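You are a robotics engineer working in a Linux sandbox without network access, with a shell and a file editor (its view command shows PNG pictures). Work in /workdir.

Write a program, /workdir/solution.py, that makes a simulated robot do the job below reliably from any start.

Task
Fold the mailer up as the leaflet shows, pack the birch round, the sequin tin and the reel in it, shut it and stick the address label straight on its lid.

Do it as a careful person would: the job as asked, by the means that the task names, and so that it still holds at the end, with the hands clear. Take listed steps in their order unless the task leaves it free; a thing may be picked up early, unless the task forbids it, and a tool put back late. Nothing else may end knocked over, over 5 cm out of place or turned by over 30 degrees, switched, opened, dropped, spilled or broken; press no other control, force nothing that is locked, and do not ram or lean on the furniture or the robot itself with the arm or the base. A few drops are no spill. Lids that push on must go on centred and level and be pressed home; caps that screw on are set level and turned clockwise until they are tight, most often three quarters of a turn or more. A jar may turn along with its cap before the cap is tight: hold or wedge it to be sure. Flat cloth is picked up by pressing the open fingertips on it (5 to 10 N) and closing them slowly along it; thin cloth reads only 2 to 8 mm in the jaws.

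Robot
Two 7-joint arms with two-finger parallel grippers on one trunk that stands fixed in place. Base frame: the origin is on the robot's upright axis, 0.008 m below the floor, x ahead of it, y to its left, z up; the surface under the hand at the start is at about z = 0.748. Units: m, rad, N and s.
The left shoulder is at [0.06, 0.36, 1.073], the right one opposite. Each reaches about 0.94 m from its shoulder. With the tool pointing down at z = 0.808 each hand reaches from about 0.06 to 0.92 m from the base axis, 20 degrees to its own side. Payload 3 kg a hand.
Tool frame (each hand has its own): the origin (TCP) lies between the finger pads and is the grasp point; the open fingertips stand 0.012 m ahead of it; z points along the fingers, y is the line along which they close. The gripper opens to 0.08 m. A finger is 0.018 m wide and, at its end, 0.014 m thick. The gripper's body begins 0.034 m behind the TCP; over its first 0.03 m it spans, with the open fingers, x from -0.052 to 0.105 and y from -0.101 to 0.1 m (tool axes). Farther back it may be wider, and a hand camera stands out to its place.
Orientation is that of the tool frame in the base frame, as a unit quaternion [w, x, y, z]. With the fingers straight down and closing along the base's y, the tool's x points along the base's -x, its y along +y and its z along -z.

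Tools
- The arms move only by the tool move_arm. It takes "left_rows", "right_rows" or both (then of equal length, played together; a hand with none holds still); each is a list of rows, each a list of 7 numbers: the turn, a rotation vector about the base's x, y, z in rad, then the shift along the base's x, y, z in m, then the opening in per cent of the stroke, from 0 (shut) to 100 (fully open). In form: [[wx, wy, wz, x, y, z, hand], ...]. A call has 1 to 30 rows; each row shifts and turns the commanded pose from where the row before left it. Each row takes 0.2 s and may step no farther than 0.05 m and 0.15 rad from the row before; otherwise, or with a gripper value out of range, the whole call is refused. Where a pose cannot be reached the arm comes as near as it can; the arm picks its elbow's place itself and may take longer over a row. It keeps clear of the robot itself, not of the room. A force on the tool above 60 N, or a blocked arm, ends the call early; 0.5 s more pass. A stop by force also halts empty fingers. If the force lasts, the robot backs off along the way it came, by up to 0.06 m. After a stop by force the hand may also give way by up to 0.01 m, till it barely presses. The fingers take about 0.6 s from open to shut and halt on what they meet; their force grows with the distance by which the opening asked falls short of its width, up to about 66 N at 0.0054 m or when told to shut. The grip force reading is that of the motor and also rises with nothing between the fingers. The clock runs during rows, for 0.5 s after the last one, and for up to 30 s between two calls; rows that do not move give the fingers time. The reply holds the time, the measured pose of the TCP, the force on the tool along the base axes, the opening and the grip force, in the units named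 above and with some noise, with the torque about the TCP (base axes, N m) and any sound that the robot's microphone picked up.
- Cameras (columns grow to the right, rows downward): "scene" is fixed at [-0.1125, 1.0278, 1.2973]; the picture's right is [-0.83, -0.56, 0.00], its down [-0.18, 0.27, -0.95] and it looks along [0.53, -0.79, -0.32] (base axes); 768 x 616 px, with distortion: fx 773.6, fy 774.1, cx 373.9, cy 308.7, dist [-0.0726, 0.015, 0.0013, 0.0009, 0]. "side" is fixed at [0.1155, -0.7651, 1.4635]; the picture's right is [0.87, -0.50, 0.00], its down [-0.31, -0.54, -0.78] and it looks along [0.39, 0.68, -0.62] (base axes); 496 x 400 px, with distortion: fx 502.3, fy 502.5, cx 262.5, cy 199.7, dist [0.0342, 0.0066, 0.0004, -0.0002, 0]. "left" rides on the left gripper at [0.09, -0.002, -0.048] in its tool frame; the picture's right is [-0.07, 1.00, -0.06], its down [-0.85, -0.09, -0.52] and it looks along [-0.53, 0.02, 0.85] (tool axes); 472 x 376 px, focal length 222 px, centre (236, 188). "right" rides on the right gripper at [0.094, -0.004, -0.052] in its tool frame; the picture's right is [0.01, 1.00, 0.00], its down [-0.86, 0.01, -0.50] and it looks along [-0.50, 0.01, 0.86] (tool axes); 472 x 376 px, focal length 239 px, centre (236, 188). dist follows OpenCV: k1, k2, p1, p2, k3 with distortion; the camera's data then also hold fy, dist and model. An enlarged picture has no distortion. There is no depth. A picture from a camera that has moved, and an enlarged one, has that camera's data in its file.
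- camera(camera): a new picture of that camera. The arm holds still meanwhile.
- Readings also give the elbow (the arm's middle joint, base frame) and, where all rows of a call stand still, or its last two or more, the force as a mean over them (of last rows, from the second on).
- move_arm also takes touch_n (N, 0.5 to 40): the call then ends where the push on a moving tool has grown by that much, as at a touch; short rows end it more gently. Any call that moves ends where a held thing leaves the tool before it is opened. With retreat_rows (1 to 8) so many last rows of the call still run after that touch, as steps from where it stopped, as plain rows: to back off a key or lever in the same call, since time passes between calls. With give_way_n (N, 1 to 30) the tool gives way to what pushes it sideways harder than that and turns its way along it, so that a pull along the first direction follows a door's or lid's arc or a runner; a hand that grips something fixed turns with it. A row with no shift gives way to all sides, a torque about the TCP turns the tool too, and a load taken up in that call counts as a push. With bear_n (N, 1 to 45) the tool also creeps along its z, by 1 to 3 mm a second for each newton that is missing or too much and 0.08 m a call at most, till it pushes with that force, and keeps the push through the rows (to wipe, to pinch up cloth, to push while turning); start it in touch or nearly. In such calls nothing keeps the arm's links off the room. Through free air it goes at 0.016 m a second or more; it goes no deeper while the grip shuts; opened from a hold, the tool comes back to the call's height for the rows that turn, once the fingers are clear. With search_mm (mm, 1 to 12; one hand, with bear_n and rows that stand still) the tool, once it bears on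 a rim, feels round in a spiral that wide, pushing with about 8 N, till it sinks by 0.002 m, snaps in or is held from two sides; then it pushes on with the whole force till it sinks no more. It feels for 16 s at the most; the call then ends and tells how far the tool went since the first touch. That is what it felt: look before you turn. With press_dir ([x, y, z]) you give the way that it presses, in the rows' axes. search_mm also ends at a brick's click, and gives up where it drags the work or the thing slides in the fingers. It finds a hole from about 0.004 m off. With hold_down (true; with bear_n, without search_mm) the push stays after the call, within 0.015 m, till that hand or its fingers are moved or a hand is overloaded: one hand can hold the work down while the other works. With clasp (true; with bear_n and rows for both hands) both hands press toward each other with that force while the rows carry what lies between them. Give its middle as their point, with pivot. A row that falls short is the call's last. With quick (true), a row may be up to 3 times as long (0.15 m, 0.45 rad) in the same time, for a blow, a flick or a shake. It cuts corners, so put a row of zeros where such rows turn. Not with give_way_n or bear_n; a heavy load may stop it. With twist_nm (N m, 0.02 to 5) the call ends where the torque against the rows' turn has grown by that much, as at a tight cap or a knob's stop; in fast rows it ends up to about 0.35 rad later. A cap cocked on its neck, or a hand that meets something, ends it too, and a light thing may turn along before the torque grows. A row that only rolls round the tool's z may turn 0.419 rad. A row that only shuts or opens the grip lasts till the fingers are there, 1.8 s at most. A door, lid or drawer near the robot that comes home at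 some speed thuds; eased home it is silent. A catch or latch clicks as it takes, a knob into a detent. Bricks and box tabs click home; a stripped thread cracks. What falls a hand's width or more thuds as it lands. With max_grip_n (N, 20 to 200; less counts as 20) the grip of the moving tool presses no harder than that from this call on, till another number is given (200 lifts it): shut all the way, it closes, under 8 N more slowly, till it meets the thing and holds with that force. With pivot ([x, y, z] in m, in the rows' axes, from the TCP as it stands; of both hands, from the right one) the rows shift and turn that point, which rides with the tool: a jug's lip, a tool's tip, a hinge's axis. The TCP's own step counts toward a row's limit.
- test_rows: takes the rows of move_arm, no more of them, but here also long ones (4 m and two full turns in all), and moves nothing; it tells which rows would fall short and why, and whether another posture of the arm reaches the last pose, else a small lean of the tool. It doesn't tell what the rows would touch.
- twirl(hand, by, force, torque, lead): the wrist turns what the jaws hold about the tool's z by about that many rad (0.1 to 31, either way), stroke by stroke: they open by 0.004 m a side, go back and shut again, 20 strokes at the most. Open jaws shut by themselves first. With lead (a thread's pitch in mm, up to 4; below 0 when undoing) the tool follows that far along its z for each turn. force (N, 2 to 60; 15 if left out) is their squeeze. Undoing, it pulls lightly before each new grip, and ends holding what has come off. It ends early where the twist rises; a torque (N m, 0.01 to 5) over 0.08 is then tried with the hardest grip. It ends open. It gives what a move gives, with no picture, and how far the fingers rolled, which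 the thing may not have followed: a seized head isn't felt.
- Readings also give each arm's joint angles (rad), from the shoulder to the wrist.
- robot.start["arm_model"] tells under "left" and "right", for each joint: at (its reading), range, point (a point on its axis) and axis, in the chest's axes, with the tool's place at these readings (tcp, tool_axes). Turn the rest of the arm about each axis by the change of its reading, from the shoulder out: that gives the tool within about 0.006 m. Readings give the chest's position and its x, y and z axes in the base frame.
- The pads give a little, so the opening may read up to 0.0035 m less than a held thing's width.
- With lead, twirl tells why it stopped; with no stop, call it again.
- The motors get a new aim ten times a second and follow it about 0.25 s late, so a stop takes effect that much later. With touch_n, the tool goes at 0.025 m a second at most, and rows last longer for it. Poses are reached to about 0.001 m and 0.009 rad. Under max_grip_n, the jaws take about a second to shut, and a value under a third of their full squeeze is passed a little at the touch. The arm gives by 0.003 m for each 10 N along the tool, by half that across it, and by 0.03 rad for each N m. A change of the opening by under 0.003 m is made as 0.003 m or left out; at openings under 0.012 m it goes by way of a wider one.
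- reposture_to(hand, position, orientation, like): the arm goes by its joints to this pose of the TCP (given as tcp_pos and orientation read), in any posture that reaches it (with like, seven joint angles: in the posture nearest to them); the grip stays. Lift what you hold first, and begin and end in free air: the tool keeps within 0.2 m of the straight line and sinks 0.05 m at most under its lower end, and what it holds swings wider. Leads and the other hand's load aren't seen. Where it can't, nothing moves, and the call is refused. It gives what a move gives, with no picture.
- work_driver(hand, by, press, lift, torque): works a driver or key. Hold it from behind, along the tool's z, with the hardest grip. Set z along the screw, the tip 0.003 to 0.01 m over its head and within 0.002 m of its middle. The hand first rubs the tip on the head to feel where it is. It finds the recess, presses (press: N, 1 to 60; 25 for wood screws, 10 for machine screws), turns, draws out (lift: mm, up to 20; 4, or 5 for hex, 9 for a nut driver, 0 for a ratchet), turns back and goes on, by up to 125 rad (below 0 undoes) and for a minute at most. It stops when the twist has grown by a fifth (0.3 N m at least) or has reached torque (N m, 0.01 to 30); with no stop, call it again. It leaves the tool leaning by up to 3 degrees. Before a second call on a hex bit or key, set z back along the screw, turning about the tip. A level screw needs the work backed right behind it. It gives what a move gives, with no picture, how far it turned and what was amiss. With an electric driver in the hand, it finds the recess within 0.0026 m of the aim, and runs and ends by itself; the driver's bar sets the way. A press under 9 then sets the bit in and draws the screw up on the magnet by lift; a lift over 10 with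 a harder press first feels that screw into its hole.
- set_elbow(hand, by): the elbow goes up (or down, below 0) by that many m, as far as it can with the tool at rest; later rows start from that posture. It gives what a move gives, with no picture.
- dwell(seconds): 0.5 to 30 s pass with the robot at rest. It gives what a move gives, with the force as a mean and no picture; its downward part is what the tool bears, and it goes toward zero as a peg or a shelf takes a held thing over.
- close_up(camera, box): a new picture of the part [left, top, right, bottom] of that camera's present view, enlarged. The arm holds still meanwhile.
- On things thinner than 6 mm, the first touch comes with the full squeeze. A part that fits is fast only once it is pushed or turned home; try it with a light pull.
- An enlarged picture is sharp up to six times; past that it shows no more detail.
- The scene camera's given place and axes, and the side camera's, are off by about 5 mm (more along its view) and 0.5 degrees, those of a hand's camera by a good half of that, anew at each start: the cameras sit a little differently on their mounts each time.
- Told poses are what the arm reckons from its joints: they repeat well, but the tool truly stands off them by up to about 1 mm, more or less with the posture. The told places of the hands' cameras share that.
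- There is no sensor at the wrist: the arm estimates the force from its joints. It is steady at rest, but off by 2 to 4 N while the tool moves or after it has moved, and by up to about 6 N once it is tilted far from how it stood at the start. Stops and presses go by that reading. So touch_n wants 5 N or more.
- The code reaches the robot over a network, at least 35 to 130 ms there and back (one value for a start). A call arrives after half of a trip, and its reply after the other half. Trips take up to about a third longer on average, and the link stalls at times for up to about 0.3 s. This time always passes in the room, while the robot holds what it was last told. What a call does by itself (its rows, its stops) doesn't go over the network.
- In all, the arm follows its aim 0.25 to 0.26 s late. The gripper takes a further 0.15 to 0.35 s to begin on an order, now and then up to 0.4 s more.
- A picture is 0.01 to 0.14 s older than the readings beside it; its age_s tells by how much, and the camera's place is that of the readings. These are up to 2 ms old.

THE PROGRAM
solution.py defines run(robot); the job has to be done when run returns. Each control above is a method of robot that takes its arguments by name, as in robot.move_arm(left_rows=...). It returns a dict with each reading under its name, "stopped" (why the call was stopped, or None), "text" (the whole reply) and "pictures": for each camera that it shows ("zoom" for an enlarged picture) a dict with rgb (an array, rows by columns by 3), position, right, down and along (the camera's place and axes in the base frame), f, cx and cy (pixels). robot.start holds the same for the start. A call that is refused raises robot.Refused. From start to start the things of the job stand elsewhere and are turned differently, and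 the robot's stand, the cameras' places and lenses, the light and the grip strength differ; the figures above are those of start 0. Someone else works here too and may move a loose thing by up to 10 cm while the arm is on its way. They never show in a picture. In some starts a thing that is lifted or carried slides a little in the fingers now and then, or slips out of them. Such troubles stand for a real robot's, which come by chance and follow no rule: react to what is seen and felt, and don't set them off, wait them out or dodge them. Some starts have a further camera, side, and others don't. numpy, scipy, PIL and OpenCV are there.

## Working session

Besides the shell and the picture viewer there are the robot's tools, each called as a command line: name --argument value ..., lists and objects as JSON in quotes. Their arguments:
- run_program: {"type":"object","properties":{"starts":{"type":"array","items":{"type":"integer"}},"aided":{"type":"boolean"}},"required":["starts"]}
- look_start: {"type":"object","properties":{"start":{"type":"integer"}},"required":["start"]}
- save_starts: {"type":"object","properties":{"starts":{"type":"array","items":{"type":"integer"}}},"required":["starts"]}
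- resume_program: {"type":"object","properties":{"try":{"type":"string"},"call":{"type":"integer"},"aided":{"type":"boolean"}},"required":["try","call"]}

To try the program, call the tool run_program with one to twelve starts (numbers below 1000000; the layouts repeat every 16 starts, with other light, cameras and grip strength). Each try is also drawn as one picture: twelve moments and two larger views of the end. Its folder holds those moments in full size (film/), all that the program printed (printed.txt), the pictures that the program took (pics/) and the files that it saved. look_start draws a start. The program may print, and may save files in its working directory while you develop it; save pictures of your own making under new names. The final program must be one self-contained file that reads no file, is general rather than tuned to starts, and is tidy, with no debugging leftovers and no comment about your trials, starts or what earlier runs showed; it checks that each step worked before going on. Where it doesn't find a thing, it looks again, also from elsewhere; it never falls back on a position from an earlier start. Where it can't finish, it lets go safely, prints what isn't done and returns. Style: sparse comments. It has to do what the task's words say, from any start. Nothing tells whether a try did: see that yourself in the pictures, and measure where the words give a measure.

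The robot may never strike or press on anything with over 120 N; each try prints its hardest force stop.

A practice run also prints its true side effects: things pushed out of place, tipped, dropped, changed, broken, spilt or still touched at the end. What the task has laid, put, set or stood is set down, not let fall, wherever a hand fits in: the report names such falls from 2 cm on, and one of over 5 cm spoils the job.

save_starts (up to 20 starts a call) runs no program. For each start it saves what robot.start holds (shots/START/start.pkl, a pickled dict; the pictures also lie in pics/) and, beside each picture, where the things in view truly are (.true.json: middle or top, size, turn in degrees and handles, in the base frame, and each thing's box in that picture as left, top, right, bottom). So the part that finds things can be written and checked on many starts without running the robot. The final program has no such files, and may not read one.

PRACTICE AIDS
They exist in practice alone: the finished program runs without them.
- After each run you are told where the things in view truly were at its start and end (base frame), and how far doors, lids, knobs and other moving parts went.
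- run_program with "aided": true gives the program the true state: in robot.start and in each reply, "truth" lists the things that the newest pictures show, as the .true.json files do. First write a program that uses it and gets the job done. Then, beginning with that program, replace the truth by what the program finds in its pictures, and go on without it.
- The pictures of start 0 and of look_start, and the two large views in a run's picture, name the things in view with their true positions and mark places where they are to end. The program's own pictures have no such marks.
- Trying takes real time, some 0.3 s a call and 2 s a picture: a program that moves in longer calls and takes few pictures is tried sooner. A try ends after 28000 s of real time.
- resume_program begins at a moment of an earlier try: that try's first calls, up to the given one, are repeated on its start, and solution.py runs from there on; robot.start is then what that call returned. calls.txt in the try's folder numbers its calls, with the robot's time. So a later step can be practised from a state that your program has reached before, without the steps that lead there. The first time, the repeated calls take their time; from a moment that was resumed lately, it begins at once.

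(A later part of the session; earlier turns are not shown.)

View /workdir/v/all_side.png

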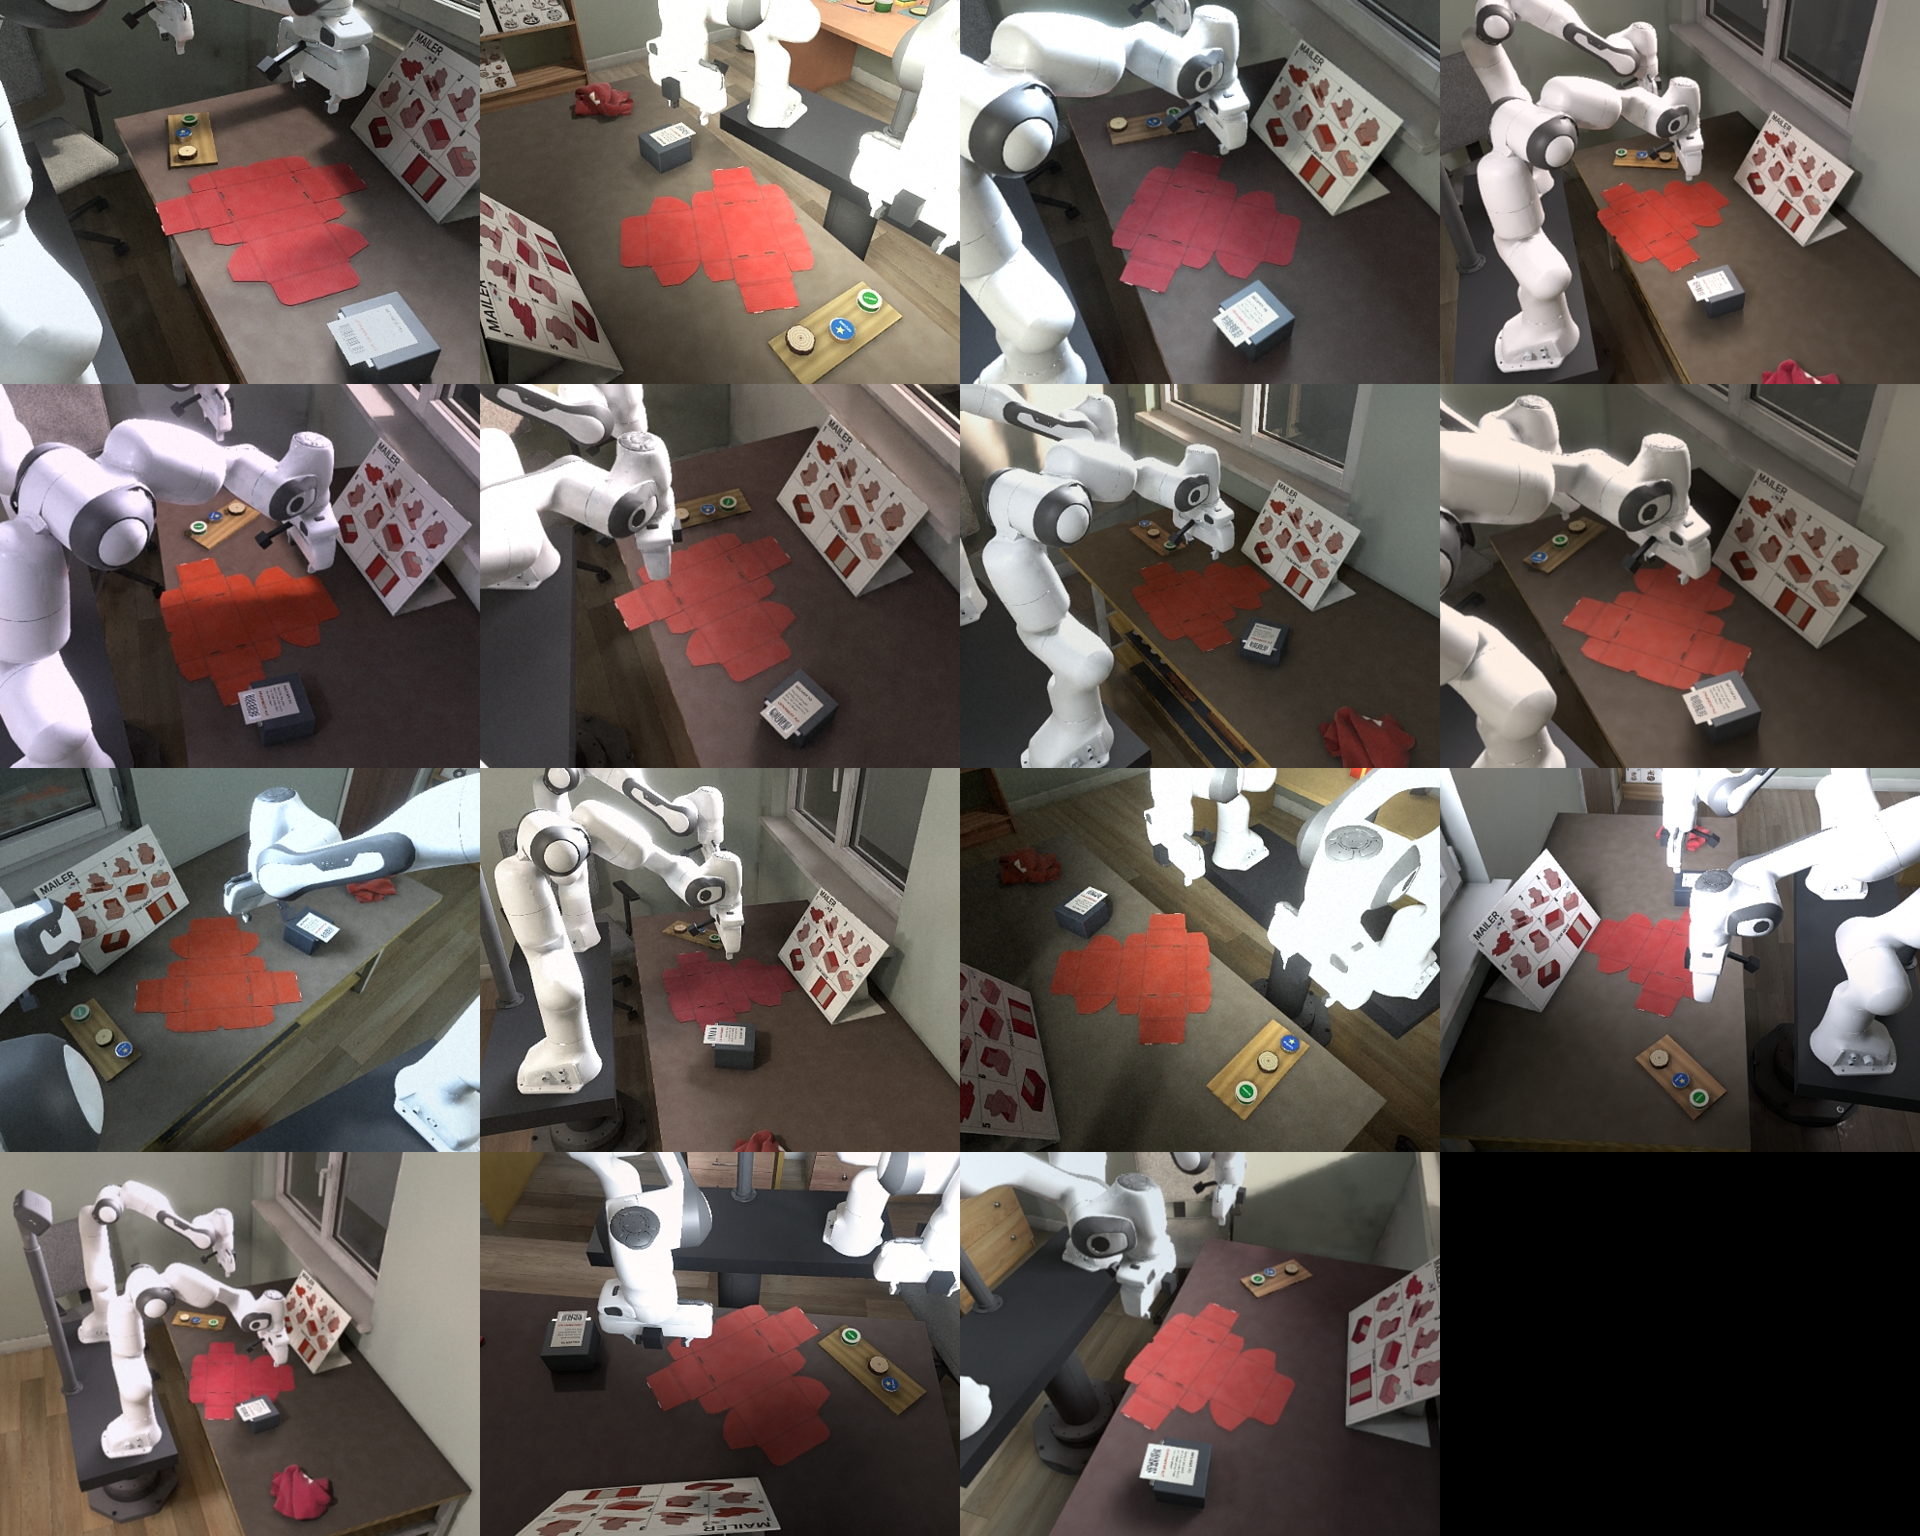

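```bash
cd /workdir; cat > solution.py <<'E'
import numpy as np, pickle, json
def run(robot):
    print(json.dumps(robot.start.get('truth')))
    print([a for a in dir(robot) if not a.startswith('_')])
    r=robot.close_up(camera='side',box=[320,40,496,250])
    r=robot.close_up(camera='side',box=[160,170,360,330])
    r=robot.close_up(camera='side',box=[230,290,340,390])
    print(r['text'])
    # look at the leaflet with the right hand
    r=robot.move_arm(right_rows=[[0,-0.05,0,-0.01,0.01,0.0,100]]*12)
    print(r['text'], list(r['pictures']))
    print(json.dumps(r.get('truth')))
    r=robot.camera(camera='right')
    r=robot.close_up(camera='right',box=[120,60,360,260])
E
```

```text
(no output)
```

run_program --starts '[4]' --aided true

```text
start 4: the program ran to its end; ended at 4 s after 6 calls; force stops 0; side effects: none; picture: runs/002_start4/film.png
truly, at the start (base frame, m): mailer middle [0.448, -0.058, 0.734], turned -92.0 degrees; birch round middle [0.649, 0.358, 0.749], turned -47.0 degrees; mailer inside top [0.452, -0.058, 0.736], turned -92.0 degrees; sequin tin middle [0.57, 0.342, 0.75], turned -123.0 degrees; reel middle [0.507, 0.307, 0.75], turned 167.0 degrees; address label middle [0.462, -0.363, 0.808], turned -97.0 degrees; mailer right lid wing middle [0.635, -0.177, 0.734], turned to 0.0 degrees (shut 90.0, open 0.0); mailer lid middle [0.638, -0.064, 0.734], turned to -0.0 degrees (shut 90.0, open 0.0); mailer right back ear middle [0.538, -0.183, 0.734], turned to 0.0 degrees (shut 90.0, open 0.0); mailer back wall middle [0.544, -0.061, 0.734], turned to -0.0 degrees (shut 90.0, open 0.0); mailer tuck flap middle [0.729, -0.067, 0.734], turned to -0.0 degrees (shut 90.0, open 0.0); mailer right outer wall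 middle [0.443, -0.19, 0.734], turned to 0.0 degrees (shut 90.0, open 0.0); mailer right wall top middle [0.442, -0.228, 0.734], turned to 0.0 degrees (shut 90.0, open 0.0); mailer left lid wing middle [0.642, 0.049, 0.734], turned to 0.0 degrees (shut 90.0, open 0.0); goods board middle [0.588, 0.319, 0.737], turned 117.0 degrees; label feeder middle [0.487, -0.367, 0.77], turned -97.0 degrees
truly, at the end (base frame, m): mailer middle [0.448, -0.058, 0.734], turned -92.0 degrees; birch round middle [0.649, 0.358, 0.749], turned -47.0 degrees; mailer inside top [0.452, -0.058, 0.736], turned -92.0 degrees; sequin tin middle [0.57, 0.342, 0.75], turned -123.0 degrees; reel middle [0.507, 0.307, 0.75], turned 167.0 degrees; address label middle [0.462, -0.363, 0.808], turned -97.0 degrees; mailer back wall middle [0.544, -0.061, 0.734], turned to -0.0 degrees (shut 90.0, open 0.0); mailer left back ear middle [0.547, 0.062, 0.734], turned to 0.0 degrees (shut 90.0, open 0.0); mailer left outer wall middle [0.452, 0.075, 0.734], turned to 0.0 degrees (shut 90.0, open 0.0); mailer lid middle [0.638, -0.064, 0.734], turned to -0.0 degrees (shut 90.0, open 0.0); mailer left wall top middle [0.454, 0.113, 0.734], turned to 0.0 degrees (shut 90.0, open 0.0); mailer front wall middle [0.352, -0.054, 0.734], turned to 0.0 degrees (shut 90.0, open 0.0); mailer right back ear middle [0.538, -0.183, 0.734], turned to 0.0 degrees (shut 90.0, open 0.0); mailer left lid wing middle [0.642, 0.049, 0.734], turned to 0.0 degrees (shut 90.0, open 0.0); mailer right outer wall middle [0.443, -0.19, 0.734], turned to 0.0 degrees (shut 90.0, open 0.0); mailer left front ear middle [0.357, 0.068, 0.734], turned to -0.0 degrees (shut 90.0, open 0.0)
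truly, parts that move: mailer right lid wing turns from 90 (shut) to 0 (open) degrees: 0 at the start, 0 to 0 on the way, 0 at the end; mailer lid turns from 90 (shut) to 0 (open) degrees: -0 at the start, -0 to -0 on the way, -0 at the end; mailer right back ear turns from 90 (shut) to 0 (open) degrees: 0 at the start, 0 to 0 on the way, 0 at the end; mailer back wall turns from 90 (shut) to 0 (open) degrees: -0 at the start, -0 to -0 on the way, -0 at the end; mailer tuck flap turns from 90 (shut) to 0 (open) degrees: -0 at the start, -0 to -0 on the way, -0 at the end; mailer right outer wall turns from 90 (shut) to 0 (open) degrees: 0 at the start, 0 to 0 on the way, 0 at the end; mailer right wall top turns from 90 (shut) to 0 (open) degrees: 0 at the start, 0 to 0 on the way, 0 at the end; mailer left lid wing turns from 90 (shut) to 0 (open) degrees: 0 at the start, 0 to 0 on the way, 0 at the end
0.742, 0.757]}, {"name": "mailer inside", "top": [0.452, -0.058, 0.736], "size": [0.152, 0.096], "yaw": -92.0}, {"name": "sequin tin", "centre": [0.57, 0.342, 0.75], "size": [0.046, 0.046, 0.015], "yaw": -123.0, "tilt": 0, "foot_top_z": [0.742, 0.757]}, {"name": "reel", "centre": [0.507, 0.307, 0.75], "size": [0.049, 0.049, 0.017], "yaw": 167.0, "tilt": 0, "foot_top_z": [0.742, 0.759]}, {"name": "address label", "centre": [0.462, -0.363, 0.808], "size": [0.076, 0.114, 0.0], "yaw": -97.0, "tilt": 0, "foot_top_z": [0.807, 0.809]}, {"name": "mailer back wall", "centre": [0.544, -0.061, 0.734], "moves": "turns", "axis": [-0.03, -1.0, 0.0], "pivot": [0.509, -0.06, 0.734], "now": -0.0, "shut_open": [90.0, 0.0]}, {"name": "mailer left back ear", "centre": [0.547, 0.062, 0.734], "handles": [[0.543, 0.084, 0.734]], "moves": "turns", "axis": [1.0, -0.03, 0.0], "pivot": [0.548, 0.034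, 0.734], "now": 0.0, "shut_open": [90.0, 0.0]}, {"name": "mailer left outer wall", "centre": [0.452, 0.075, 0.734], "moves": "turns", "axis": [1.0, -0.03, 0.0], "pivot": [0.451, 0.041, 0.734], "now": 0.0, "shut_open": [90.0, 0.0]}, {"name": "mailer lid", "centre": [0.638, -0.064, 0.734], "moves": "turns", "axis": [-0.03, -1.0, 0.0], "pivot": [0.578, -0.062, 0.734], "now": -0.0, "shut_open": [90.0, 0.0]}, {"name": "mailer left wall top", "centre": [0.454, 0.113, 0.734], "moves": "turns", "axis": [1.0, -0.03, 0.0], "pivot": [0.454, 0.11, 0.734], "now": 0.0, "shut_open": [90.0, 0.0]}, {"name": "mailer front wall", "centre": [0.352, -0.054, 0.734], "moves": "turns", "axis": [0.03, 1.0, 0.0], "pivot": [0.386, -0.055, 0.734], "now": 0.0, "shut_open": [90.0, 0.0]}, {"name": "mailer right back ear", "centre": [0.538, -0.183, 0.734], "handles": [[0.533, -0.205, 0.734]], "moves": "turns", "axis": [-1.0, 0.03, 0.0], "pivot": [0.541, -0.156, 0.734], "now": 0.0, "shut_open": [90.0, 0.0]}, {"name": "mailer left lid wing", "centre": [0.642, 0.049, 0.734], "handles": [[0.656, 0.074, 0.734]], "moves": "turns", "axis": [1.0, -0.03, 0.0], "pivot": [0.639, 0.023, 0.734], "now": 0.0, "shut_open": [90.0, 0.0]}, {"name": "mailer right outer wall", "centre": [0.443, -0.19, 0.734], "moves": "turns", "axis": [-1.0, 0.03, 0.0], "pivot": [0.444, -0.156, 0.734], "now": 0.0, "shut_open": [90.0, 0.0]}, {"name": "mailer left front ear", "centre": [0.357, 0.068, 0.734], "handles": [[0.362, 0.09, 0.734]], "moves": "turns", "axis": [1.0, -0.03, 0.0], "pivot": [0.354, 0.041, 0.734], "now": -0.0, "shut_open": [90.0, 0.0]}]
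```

```bash
cd /workdir; ls -R runs/002_start4; cat runs/002_start4/calls.txt; cut -c1-1500 runs/002_start4/printed.txt; cat runs/002_start4/pics/*1*.json
```

```text
runs/002_start4:
calls.txt
film
film.png
pics
printed.txt
solution.py

runs/002_start4/film:
00_0s.png
01_0s.png
02_0s.png
03_0s.png
04_0s.png
05_0s.png
06_4s.png
07_4s.png
08_4s.png
09_4s.png
10_4s.png
11_4s.png

runs/002_start4/pics:
000_left.json
000_left.png
000_right.json
000_right.png
000_scene.json
000_scene.png
000_side.json
000_side.png
001_zoom.json
001_zoom.png
002_zoom.json
002_zoom.png
003_zoom.json
003_zoom.png
005_right.json
005_right.png
006_zoom.json
006_zoom.png
1 0.1 s close_up
2 0.3 s close_up
3 0.4 s close_up
4 3.5 s move_arm
5 3.6 s camera
6 3.8 s close_up
[{"name": "mailer", "centre": [0.448, -0.058, 0.734], "size": [0.196, 0.123, 0.003], "yaw": -92.0, "tilt": 0, "foot_top_z": [0.733, 0.736]}, {"name": "birch round", "centre": [0.649, 0.358, 0.749], "size": [0.055, 0.055, 0.015], "yaw": -47.0, "tilt": 0, "foot_top_z": [0.742, 0.757]}, {"name": "mailer inside", "top": [0.452, -0.058, 0.736], "size": [0.152, 0.096], "yaw": -92.0}, {"name": "sequin tin", "centre": [0.57, 0.342, 0.75], "size": [0.046, 0.046, 0.015], "yaw": -123.0, "tilt": 0, "foot_top_z": [0.742, 0.757]}, {"name": "reel", "centre": [0.507, 0.307, 0.75], "size": [0.049, 0.049, 0.017], "yaw": 167.0, "tilt": 0, "foot_top_z": [0.742, 0.759]}, {"name": "address label", "centre": [0.462, -0.363, 0.808], "size": [0.076, 0.114, 0.0], "yaw": -97.0, "tilt": 0, "foot_top_z": [0.807, 0.809]}, {"name": "mailer right lid wing", "centre": [0.635, -0.177, 0.734], "handles": [[0.646, -0.204, 0.734]], "moves": "turns", "axis": [-1.0, 0.03, 0.0], "pivot": [0.633, -0.151, 0.734], "now": 0.0, "shut_open": [90.0, 0.0]}, {"name": "mailer lid",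 "centre": [0.638, -0.064, 0.734], "moves": "turns", "axis": [-0.03, -1.0, 0.0], "pivot": [0.578, -0.062, 0.734], "now": -0.0, "shut_open": [90.0, 0.0]}, {"name": "mailer right back ear", "centre": [0.538, -0.183, 0.734], "handles": [[0.533, -0.205, 0.734]], "moves": "turns", "axis": [-1.0, 0.03, 0.0], "pivot": [0.541, -0.156, 0.734], "now": 0.0, "shut_open": [90.0, 0.0]}, {"name": "mailer back wall", "centre": [0.544, -0.061, 0.734], "moves": "tur
['Refused', 'start']
3.99 times; it has an f, cx and cy of its own
time: 3.5
left_tcp_pos: [0.5733, 0.3135, 1.0764]
left_orientation: [-0.001, 0.0, 1.0, 0.0]
left_wrist_force: [-0.1, 0.6, -0.9]
left_moment: [-0.07, 0.11, 0.24]
left_gripper_width: 0.08
left_gripper_force: 0.0
left_joint angles: [0.031, -0.098, 0.058, 2.169, 0.005, 1.072, 0.086]
left_elbow: [0.111, 0.354, 1.3959]
right_tcp_pos: [0.503, -0.0305, 1.0023]
right_orientation: [0.296, -0.001, 0.955, -0.003]
right_wrist_force: [-1.5, -0.3, 0.1]
right_moment: [0.07, -0.13, -0.04]
right_gripper_width: 0.08
right_gripper_force: 0.1
right_joint angles: [0.473, -0.019, 0.178, 2.402, -0.951, 0.435, 1.466]
right_elbow: [0.1201, -0.313, 1.39]
right joints allow a turn about the tool's z of: [0.524, -5.061]
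chest position: [-0.0, -0.0001, 1.073]
chest axes: [[1.0, 0.0, -0.0001], [0.0, 1.0, 0.0001], [0.0001, -0.0001, 1.0]] []
[{"name": "mailer", "centre": [0.448, -0.058, 0.734], "size": [0.196, 0.123, 0.003], "yaw": -92.0, "tilt": 0, "foot_top_z": [0.733, 0.736]}, {"name": "birch round", "centre": [0.649, 0.358, 0.749], "size": [0.055, 0.055, 0.015], "yaw": -47.0, "tilt": 0, "foot_top_z": [0.742, 0.757]}, {"name": "mailer inside", "top": [0.452, -0.058, 0.736], "size": [0.152, 0.096], "yaw": -92.0}, {"name": "sequin tin", "centre": [0.57, 0.342, 0.75], "size": [0.046, 0.046, 0.015], "yaw": -123.0, "tilt": 0, "foot_top_z": [0.742, 0.757]}, {"name": "reel", "centre": [0.507, 0.307, 0.75], "size": [0.049, 0.049, 0.017], "yaw": 167.0, "tilt": 0, "foot_top_z": [0.742, 0.759]}, {"name": "address label", "centre": [0.462, -0.363, 0.808], "size": [0.076, 0.114, 0.0], "yaw": -97.0, "tilt": 0, "foot_top_z": [0.807, 0.809]}, {"name": "mailer back wall", "centre": [0.544, -0.061, 0.734], "moves": "turns", "axis": [-0.03, -1.0, 0.0], "pivot": [0.509, -0.06, 0.734], "now": -0.0, "shut_open": [90.0, 0.0]}, {"name": "mailer left back ear", "centre": [0.547, 0.062, 0.734], "handles": [[0.543, 0.084, 0.734]], "moves": "turns", "axis": [1.0, -0.03, 0.0], "pivot": [0.548, 0.034, 0.734], "now": 0.0, "shut_open": [90.0, 0.0]}, {"name": "mailer left outer wall", "centre": [0.452, 0.075, 0.734], "moves": "turns", "axis": [1.0, -0.03, 0.0], "pivot": [0.451, 0.041, 0.734], "now": 0.0, "shut_open": [90.0, 0.0]}, {"name": "mailer lid", "centre": [0.638, -0.064, 0.734], "moves": "turns", "axis": [-0.03, -1.0, 0.0], "pivot": [
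{"position": [0.2115, -0.9127, 1.7842], "right": [0.9365, -0.3506, 0.0], "down": [-0.2435, -0.6505, -0.7194], "along": [0.2522, 0.6738, -0.6946], "f": 1039.1, "cx": 1.1, "cy": 284.4, "age_s": 0.133}
```

View /workdir/runs/002_start4/film.png

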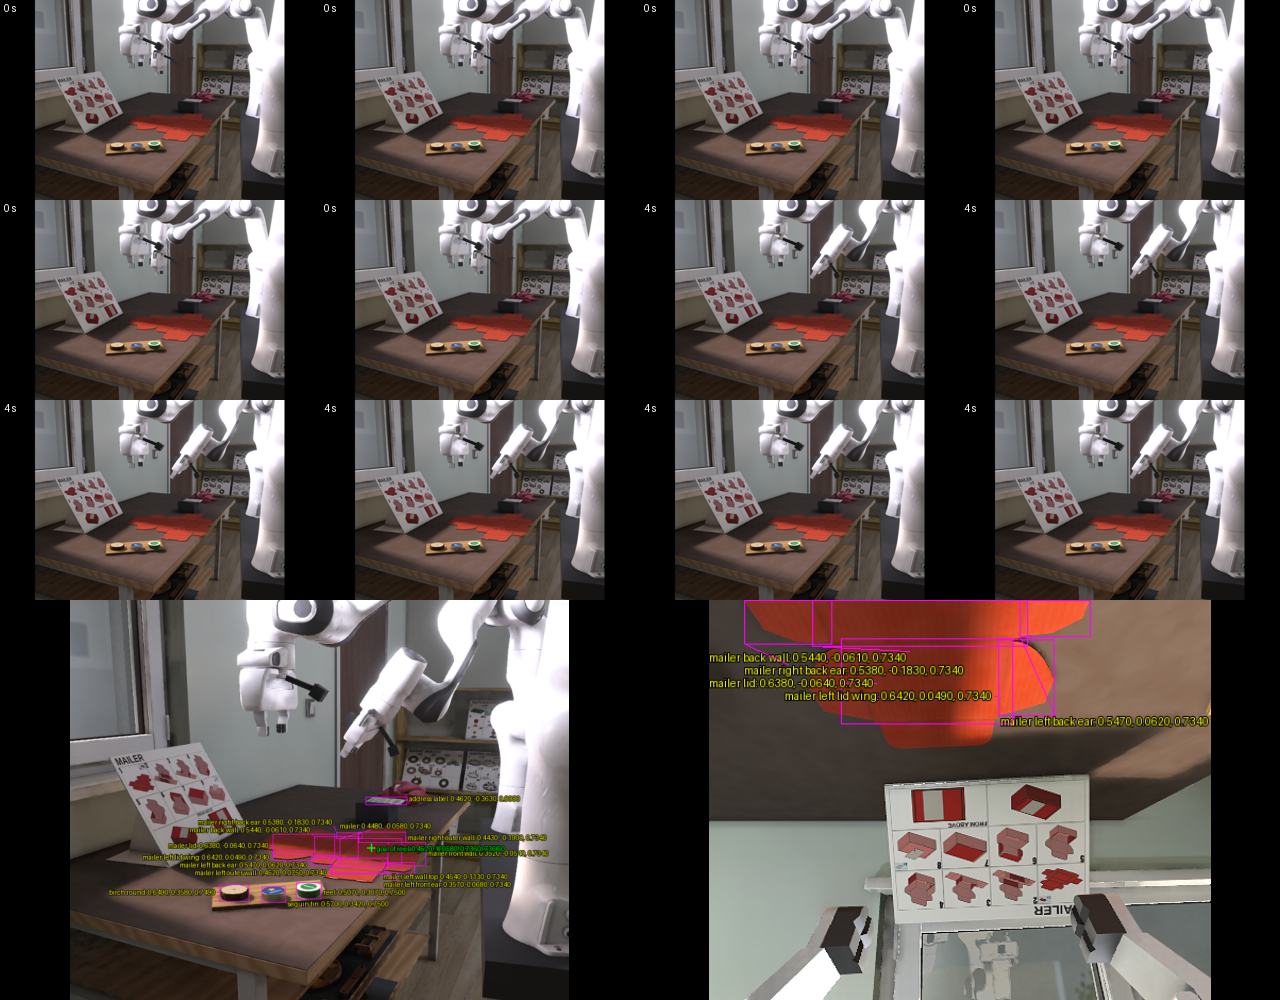

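```bash
cd /workdir; cat > solution.py <<'E'
import numpy as np, pickle, json
def run(robot):
    r=robot.move_arm(right_rows=[[0,-0.05,0,0.005,0.0125,-0.003,100]]*12)
    r=robot.camera(camera='right')
    for y in (110,200):
      for x in (110,230):
        r=robot.close_up(camera='right',box=[x,y,x+140,y+110])
    r=robot.move_arm(right_rows=[[0,0.1,0,-0.022,-0.005,0.003,100]]*12)
    r=robot.camera(camera='right')
    for y in (0,120):
      for x in (0,150,300):
        r=robot.close_up(camera='right',box=[x,y,x+170,y+140])
E
```

```text
(no output)
```

run_program --starts '[4]' --aided true

```text
start 4: the program ran to its end; ended at 9 s after 14 calls; force stops 0; side effects: none; picture: runs/003_start4/film.png
truly, at the start (base frame, m): mailer middle [0.448, -0.058, 0.734], turned -92.0 degrees; birch round middle [0.649, 0.358, 0.749], turned -47.0 degrees; mailer inside top [0.452, -0.058, 0.736], turned -92.0 degrees; sequin tin middle [0.57, 0.342, 0.75], turned -123.0 degrees; reel middle [0.507, 0.307, 0.75], turned 167.0 degrees; address label middle [0.462, -0.363, 0.808], turned -97.0 degrees; mailer right lid wing middle [0.635, -0.177, 0.734], turned to 0.0 degrees (shut 90.0, open 0.0); mailer lid middle [0.638, -0.064, 0.734], turned to -0.0 degrees (shut 90.0, open 0.0); mailer right back ear middle [0.538, -0.183, 0.734], turned to 0.0 degrees (shut 90.0, open 0.0); mailer back wall middle [0.544, -0.061, 0.734], turned to -0.0 degrees (shut 90.0, open 0.0); mailer tuck flap middle [0.729, -0.067, 0.734], turned to -0.0 degrees (shut 90.0, open 0.0); mailer right outer wall middle [0.443, -0.19, 0.734], turned to 0.0 degrees (shut 90.0, open 0.0); mailer right wall top middle [0.442, -0.228, 0.734], turned to 0.0 degrees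 (shut 90.0, open 0.0); mailer left lid wing middle [0.642, 0.049, 0.734], turned to 0.0 degrees (shut 90.0, open 0.0); goods board middle [0.588, 0.319, 0.737], turned 117.0 degrees; label feeder middle [0.487, -0.367, 0.77], turned -97.0 degrees
truly, at the end (base frame, m): mailer middle [0.448, -0.058, 0.734], turned -92.0 degrees; birch round middle [0.649, 0.358, 0.749], turned -47.0 degrees; mailer inside top [0.452, -0.058, 0.736], turned -92.0 degrees; sequin tin middle [0.57, 0.342, 0.75], turned -123.0 degrees; reel middle [0.507, 0.307, 0.75], turned 167.0 degrees; address label middle [0.462, -0.363, 0.808], turned -97.0 degrees; mailer front wall middle [0.352, -0.054, 0.734], turned to 0.0 degrees (shut 90.0, open 0.0); mailer back wall middle [0.544, -0.061, 0.734], turned to -0.0 degrees (shut 90.0, open 0.0); mailer right outer wall middle [0.443, -0.19, 0.734], turned to 0.0 degrees (shut 90.0, open 0.0); mailer right front ear middle [0.349, -0.177, 0.734], turned to -0.0 degrees (shut 90.0, open 0.0); mailer left outer wall middle [0.452, 0.075, 0.734], turned to 0.0 degrees (shut 90.0, open 0.0); mailer left front ear middle [0.357, 0.068, 0.734], turned to -0.0 degrees (shut 90.0, open 0.0); mailer right wall top middle [0.442, -0.228, 0.734], turned to 0.0 degrees (shut 90.0, open 0.0); mailer right back ear middle [0.538, -0.183, 0.734], turned to 0.0 degrees (shut 90.0, open 0.0); mailer left back ear middle [0.547, 0.062, 0.734], turned to 0.0 degrees (shut 90.0, open 0.0); mailer left wall top middle [0.454, 0.113, 0.734], turned to 0.0 degrees (shut 90.0, open 0.0)
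truly, parts that move: mailer right lid wing turns from 90 (shut) to 0 (open) degrees: 0 at the start, 0 to 0 on the way, 0 at the end; mailer lid turns from 90 (shut) to 0 (open) degrees: -0 at the start, -0 to -0 on the way, -0 at the end; mailer right back ear turns from 90 (shut) to 0 (open) degrees: 0 at the start, 0 to 0 on the way, 0 at the end; mailer back wall turns from 90 (shut) to 0 (open) degrees: -0 at the start, -0 to -0 on the way, -0 at the end; mailer tuck flap turns from 90 (shut) to 0 (open) degrees: -0 at the start, -0 to -0 on the way, -0 at the end; mailer right outer wall turns from 90 (shut) to 0 (open) degrees: 0 at the start, 0 to 0 on the way, 0 at the end; mailer right wall top turns from 90 (shut) to 0 (open) degrees: 0 at the start, 0 to 0 on the way, 0 at the end; mailer left lid wing turns from 90 (shut) to 0 (open) degrees: 0 at the start, 0 to 0 on the way, 0 at the end
```

```bash
cd /workdir; ls runs/003_start4/pics; cat > dev/mont.py <<'E'
import sys
from PIL import Image, ImageDraw
# mont.py out cols width rot files...
out,cols,w,rot=sys.argv[1],int(sys.argv[2]),int(sys.argv[3]),int(sys.argv[4])
ims=[]
for f in sys.argv[5:]:
    im=Image.open(f).convert('RGB').rotate(rot,expand=True)
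    im=im.resize((w,int(im.height*w/im.width)),Image.LANCZOS)
    ImageDraw.Draw(im).text((3,3),f.split('/')[-1],fill=(255,255,0))
    ims.append(im)
h=max(i.height for i in ims)
M=Image.new('RGB',(w*cols,h*((len(ims)+cols-1)//cols)))
for i,im in enumerate(ims): M.paste(im,(i%cols*w,i//cols*h))
M.save(out)
E
P=runs/003_start4/pics; python3 dev/mont.py v/a.png 2 800 180 $P/006_zoom.png $P/005_zoom.png $P/004_zoom.png $P/003_zoom.png
```

```text
000_left.json
000_left.png
000_right.json
000_right.png
000_scene.json
000_scene.png
000_side.json
000_side.png
002_right.json
002_right.png
003_zoom.json
003_zoom.png
004_zoom.json
004_zoom.png
005_zoom.json
005_zoom.png
006_zoom.json
006_zoom.png
009_right.json
009_right.png
010_zoom.json
010_zoom.png
011_zoom.json
011_zoom.png
012_zoom.json
012_zoom.png
013_zoom.json
013_zoom.png
014_zoom.json
014_zoom.png
015_zoom.json
015_zoom.png
```

View /workdir/v/a.png

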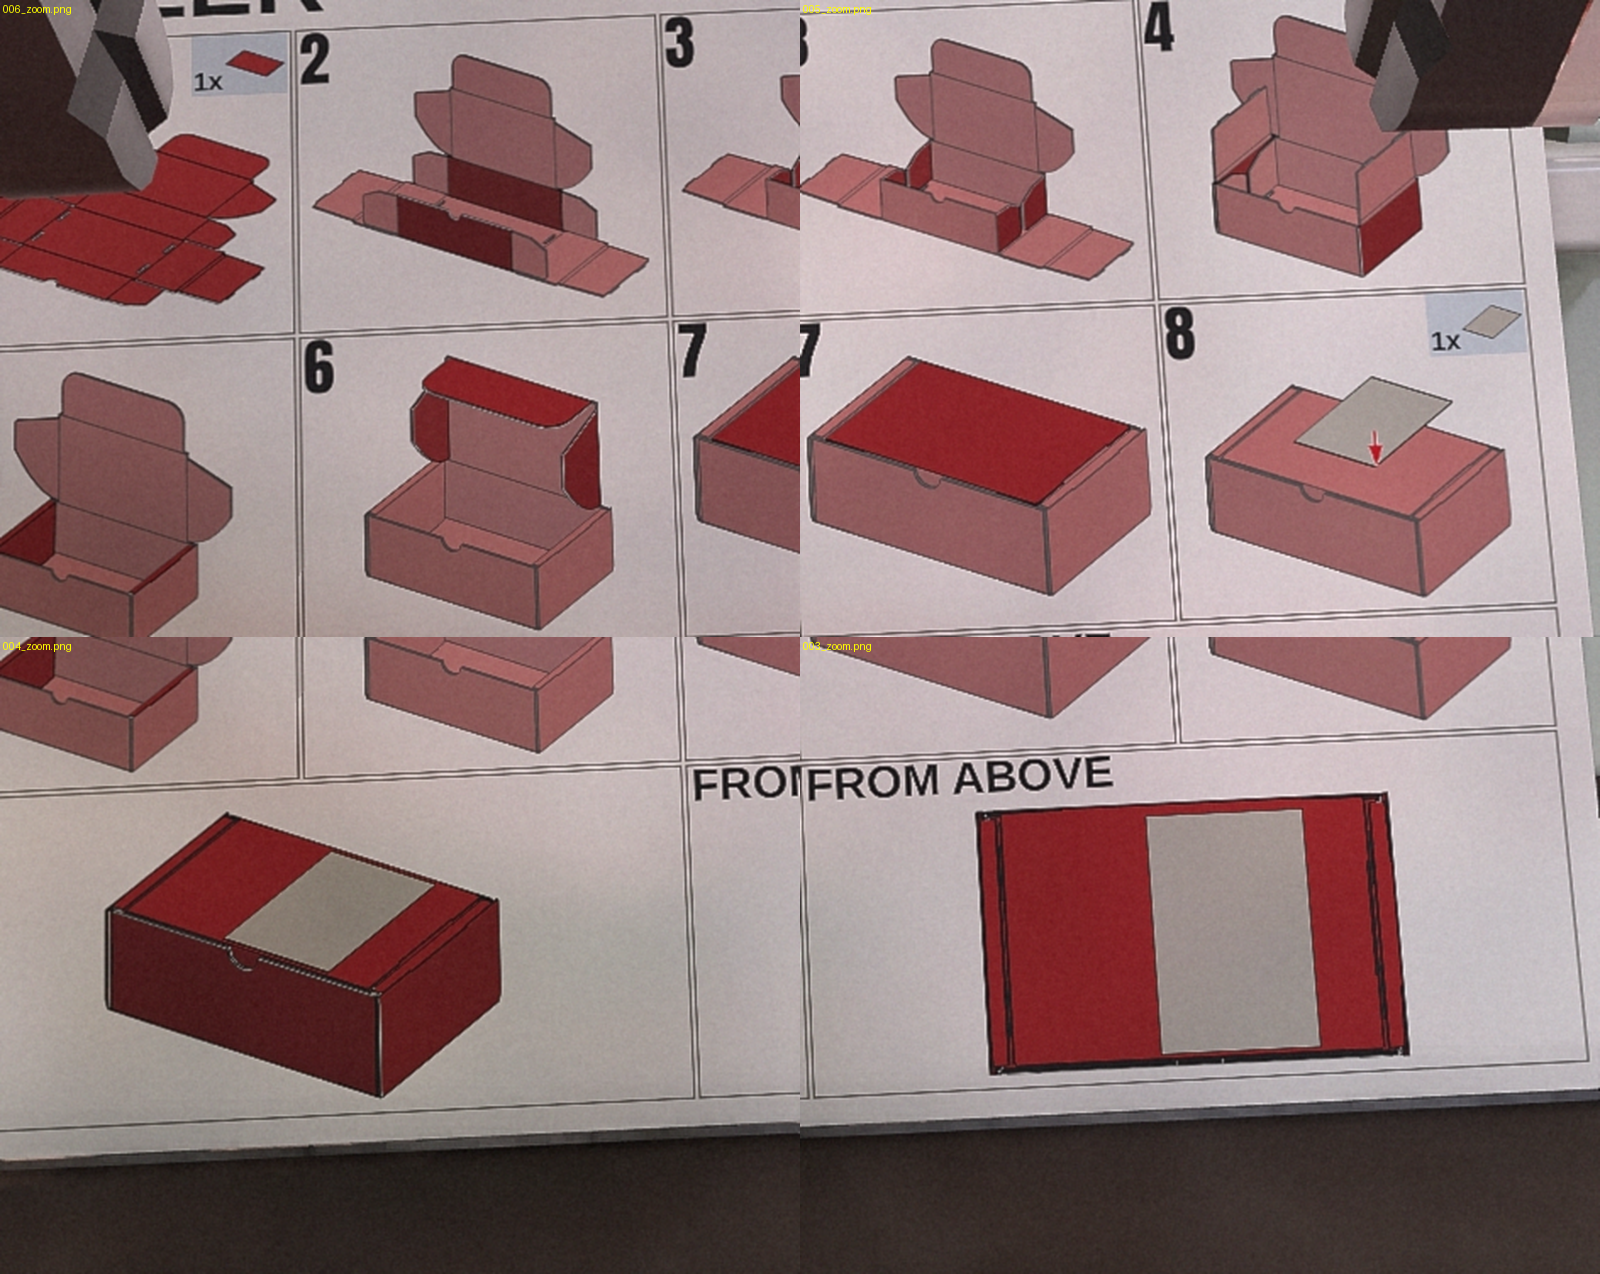

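```bash
cd /workdir; cat > dev/ortho.py <<'E'
import json,numpy as np,cv2
def load(p):
    c=json.load(open(p+'.json')); c['rgb']=cv2.imread(p+'.png')[:,:,::-1].copy(); return c
def proj(c,P):
    d=P-np.array(c['position']); z=d@np.array(c['along']); x=d@np.array(c['right'])/z; y=d@np.array(c['down'])/z
    if 'dist' in c:
        k1,k2,p1,p2,k3=c['dist']; r=x*x+y*y; k=1+k1*r+k2*r*r+k3*r**3
        x,y=x*k+2*p1*x*y+p2*(r+2*x*x),y*k+p1*(r+2*y*y)+2*p2*x*y
    return np.stack([c['cx']+c['f']*x,c['cy']+c.get('fy',c['f'])*y],-1)
def ortho(c,o,ex,ey,xr,yr,res):
    X,Y=np.meshgrid(np.arange(xr[0],xr[1],res),np.arange(yr[1],yr[0],-res))
    P=np.array(o)+X[...,None]*np.array(ex)+Y[...,None]*np.array(ey)
    uv=proj(c,P).astype(np.float32)-0.5
    im=cv2.remap(c['rgb'],uv[...,0],uv[...,1],cv2.INTER_CUBIC)
    h,w=c['rgb'].shape[:2]
    return im,(uv[...,0]>1)&(uv[...,0]<w-2)&(uv[...,1]>1)&(uv[...,1]<h-2)
E
cat > /tmp/a.py <<'E'
import sys; sys.path.insert(0,'dev')
from ortho import *
a=np.radians(-92);ex=[np.cos(a),np.sin(a),0];ey=[-np.sin(a),np.cos(a),0]
M=None
for n in ['009_right']+['%03d_zoom'%i for i in range(10,16)]:
    im,m=ortho(load('runs/003_start4/pics/'+n),[0.448,-0.058,0.736],ex,ey,(-0.40,0.40),(-0.16,0.34),0.0005)
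    if M is None: M=im
    M[m]=im[m]
M=np.clip(M.astype(float)*1.3,0,255).astype(np.uint8)
for x in range(-400,400,50):
    cv2.line(M,((x+400)*2,0),((x+400)*2,12),(255,255,0)); cv2.putText(M,str(x),((x+400)*2,25),0,0.4,(255,255,0))
for y in range(-150,340,50):
    cv2.line(M,(0,(340-y)*2),(12,(340-y)*2),(255,255,0)); cv2.putText(M,str(y),(14,(340-y)*2),0,0.4,(255,255,0))
cv2.imwrite('v/a.png',M[:,:,::-1])
E
python3 /tmp/a.py
```

```text
(no output)
```

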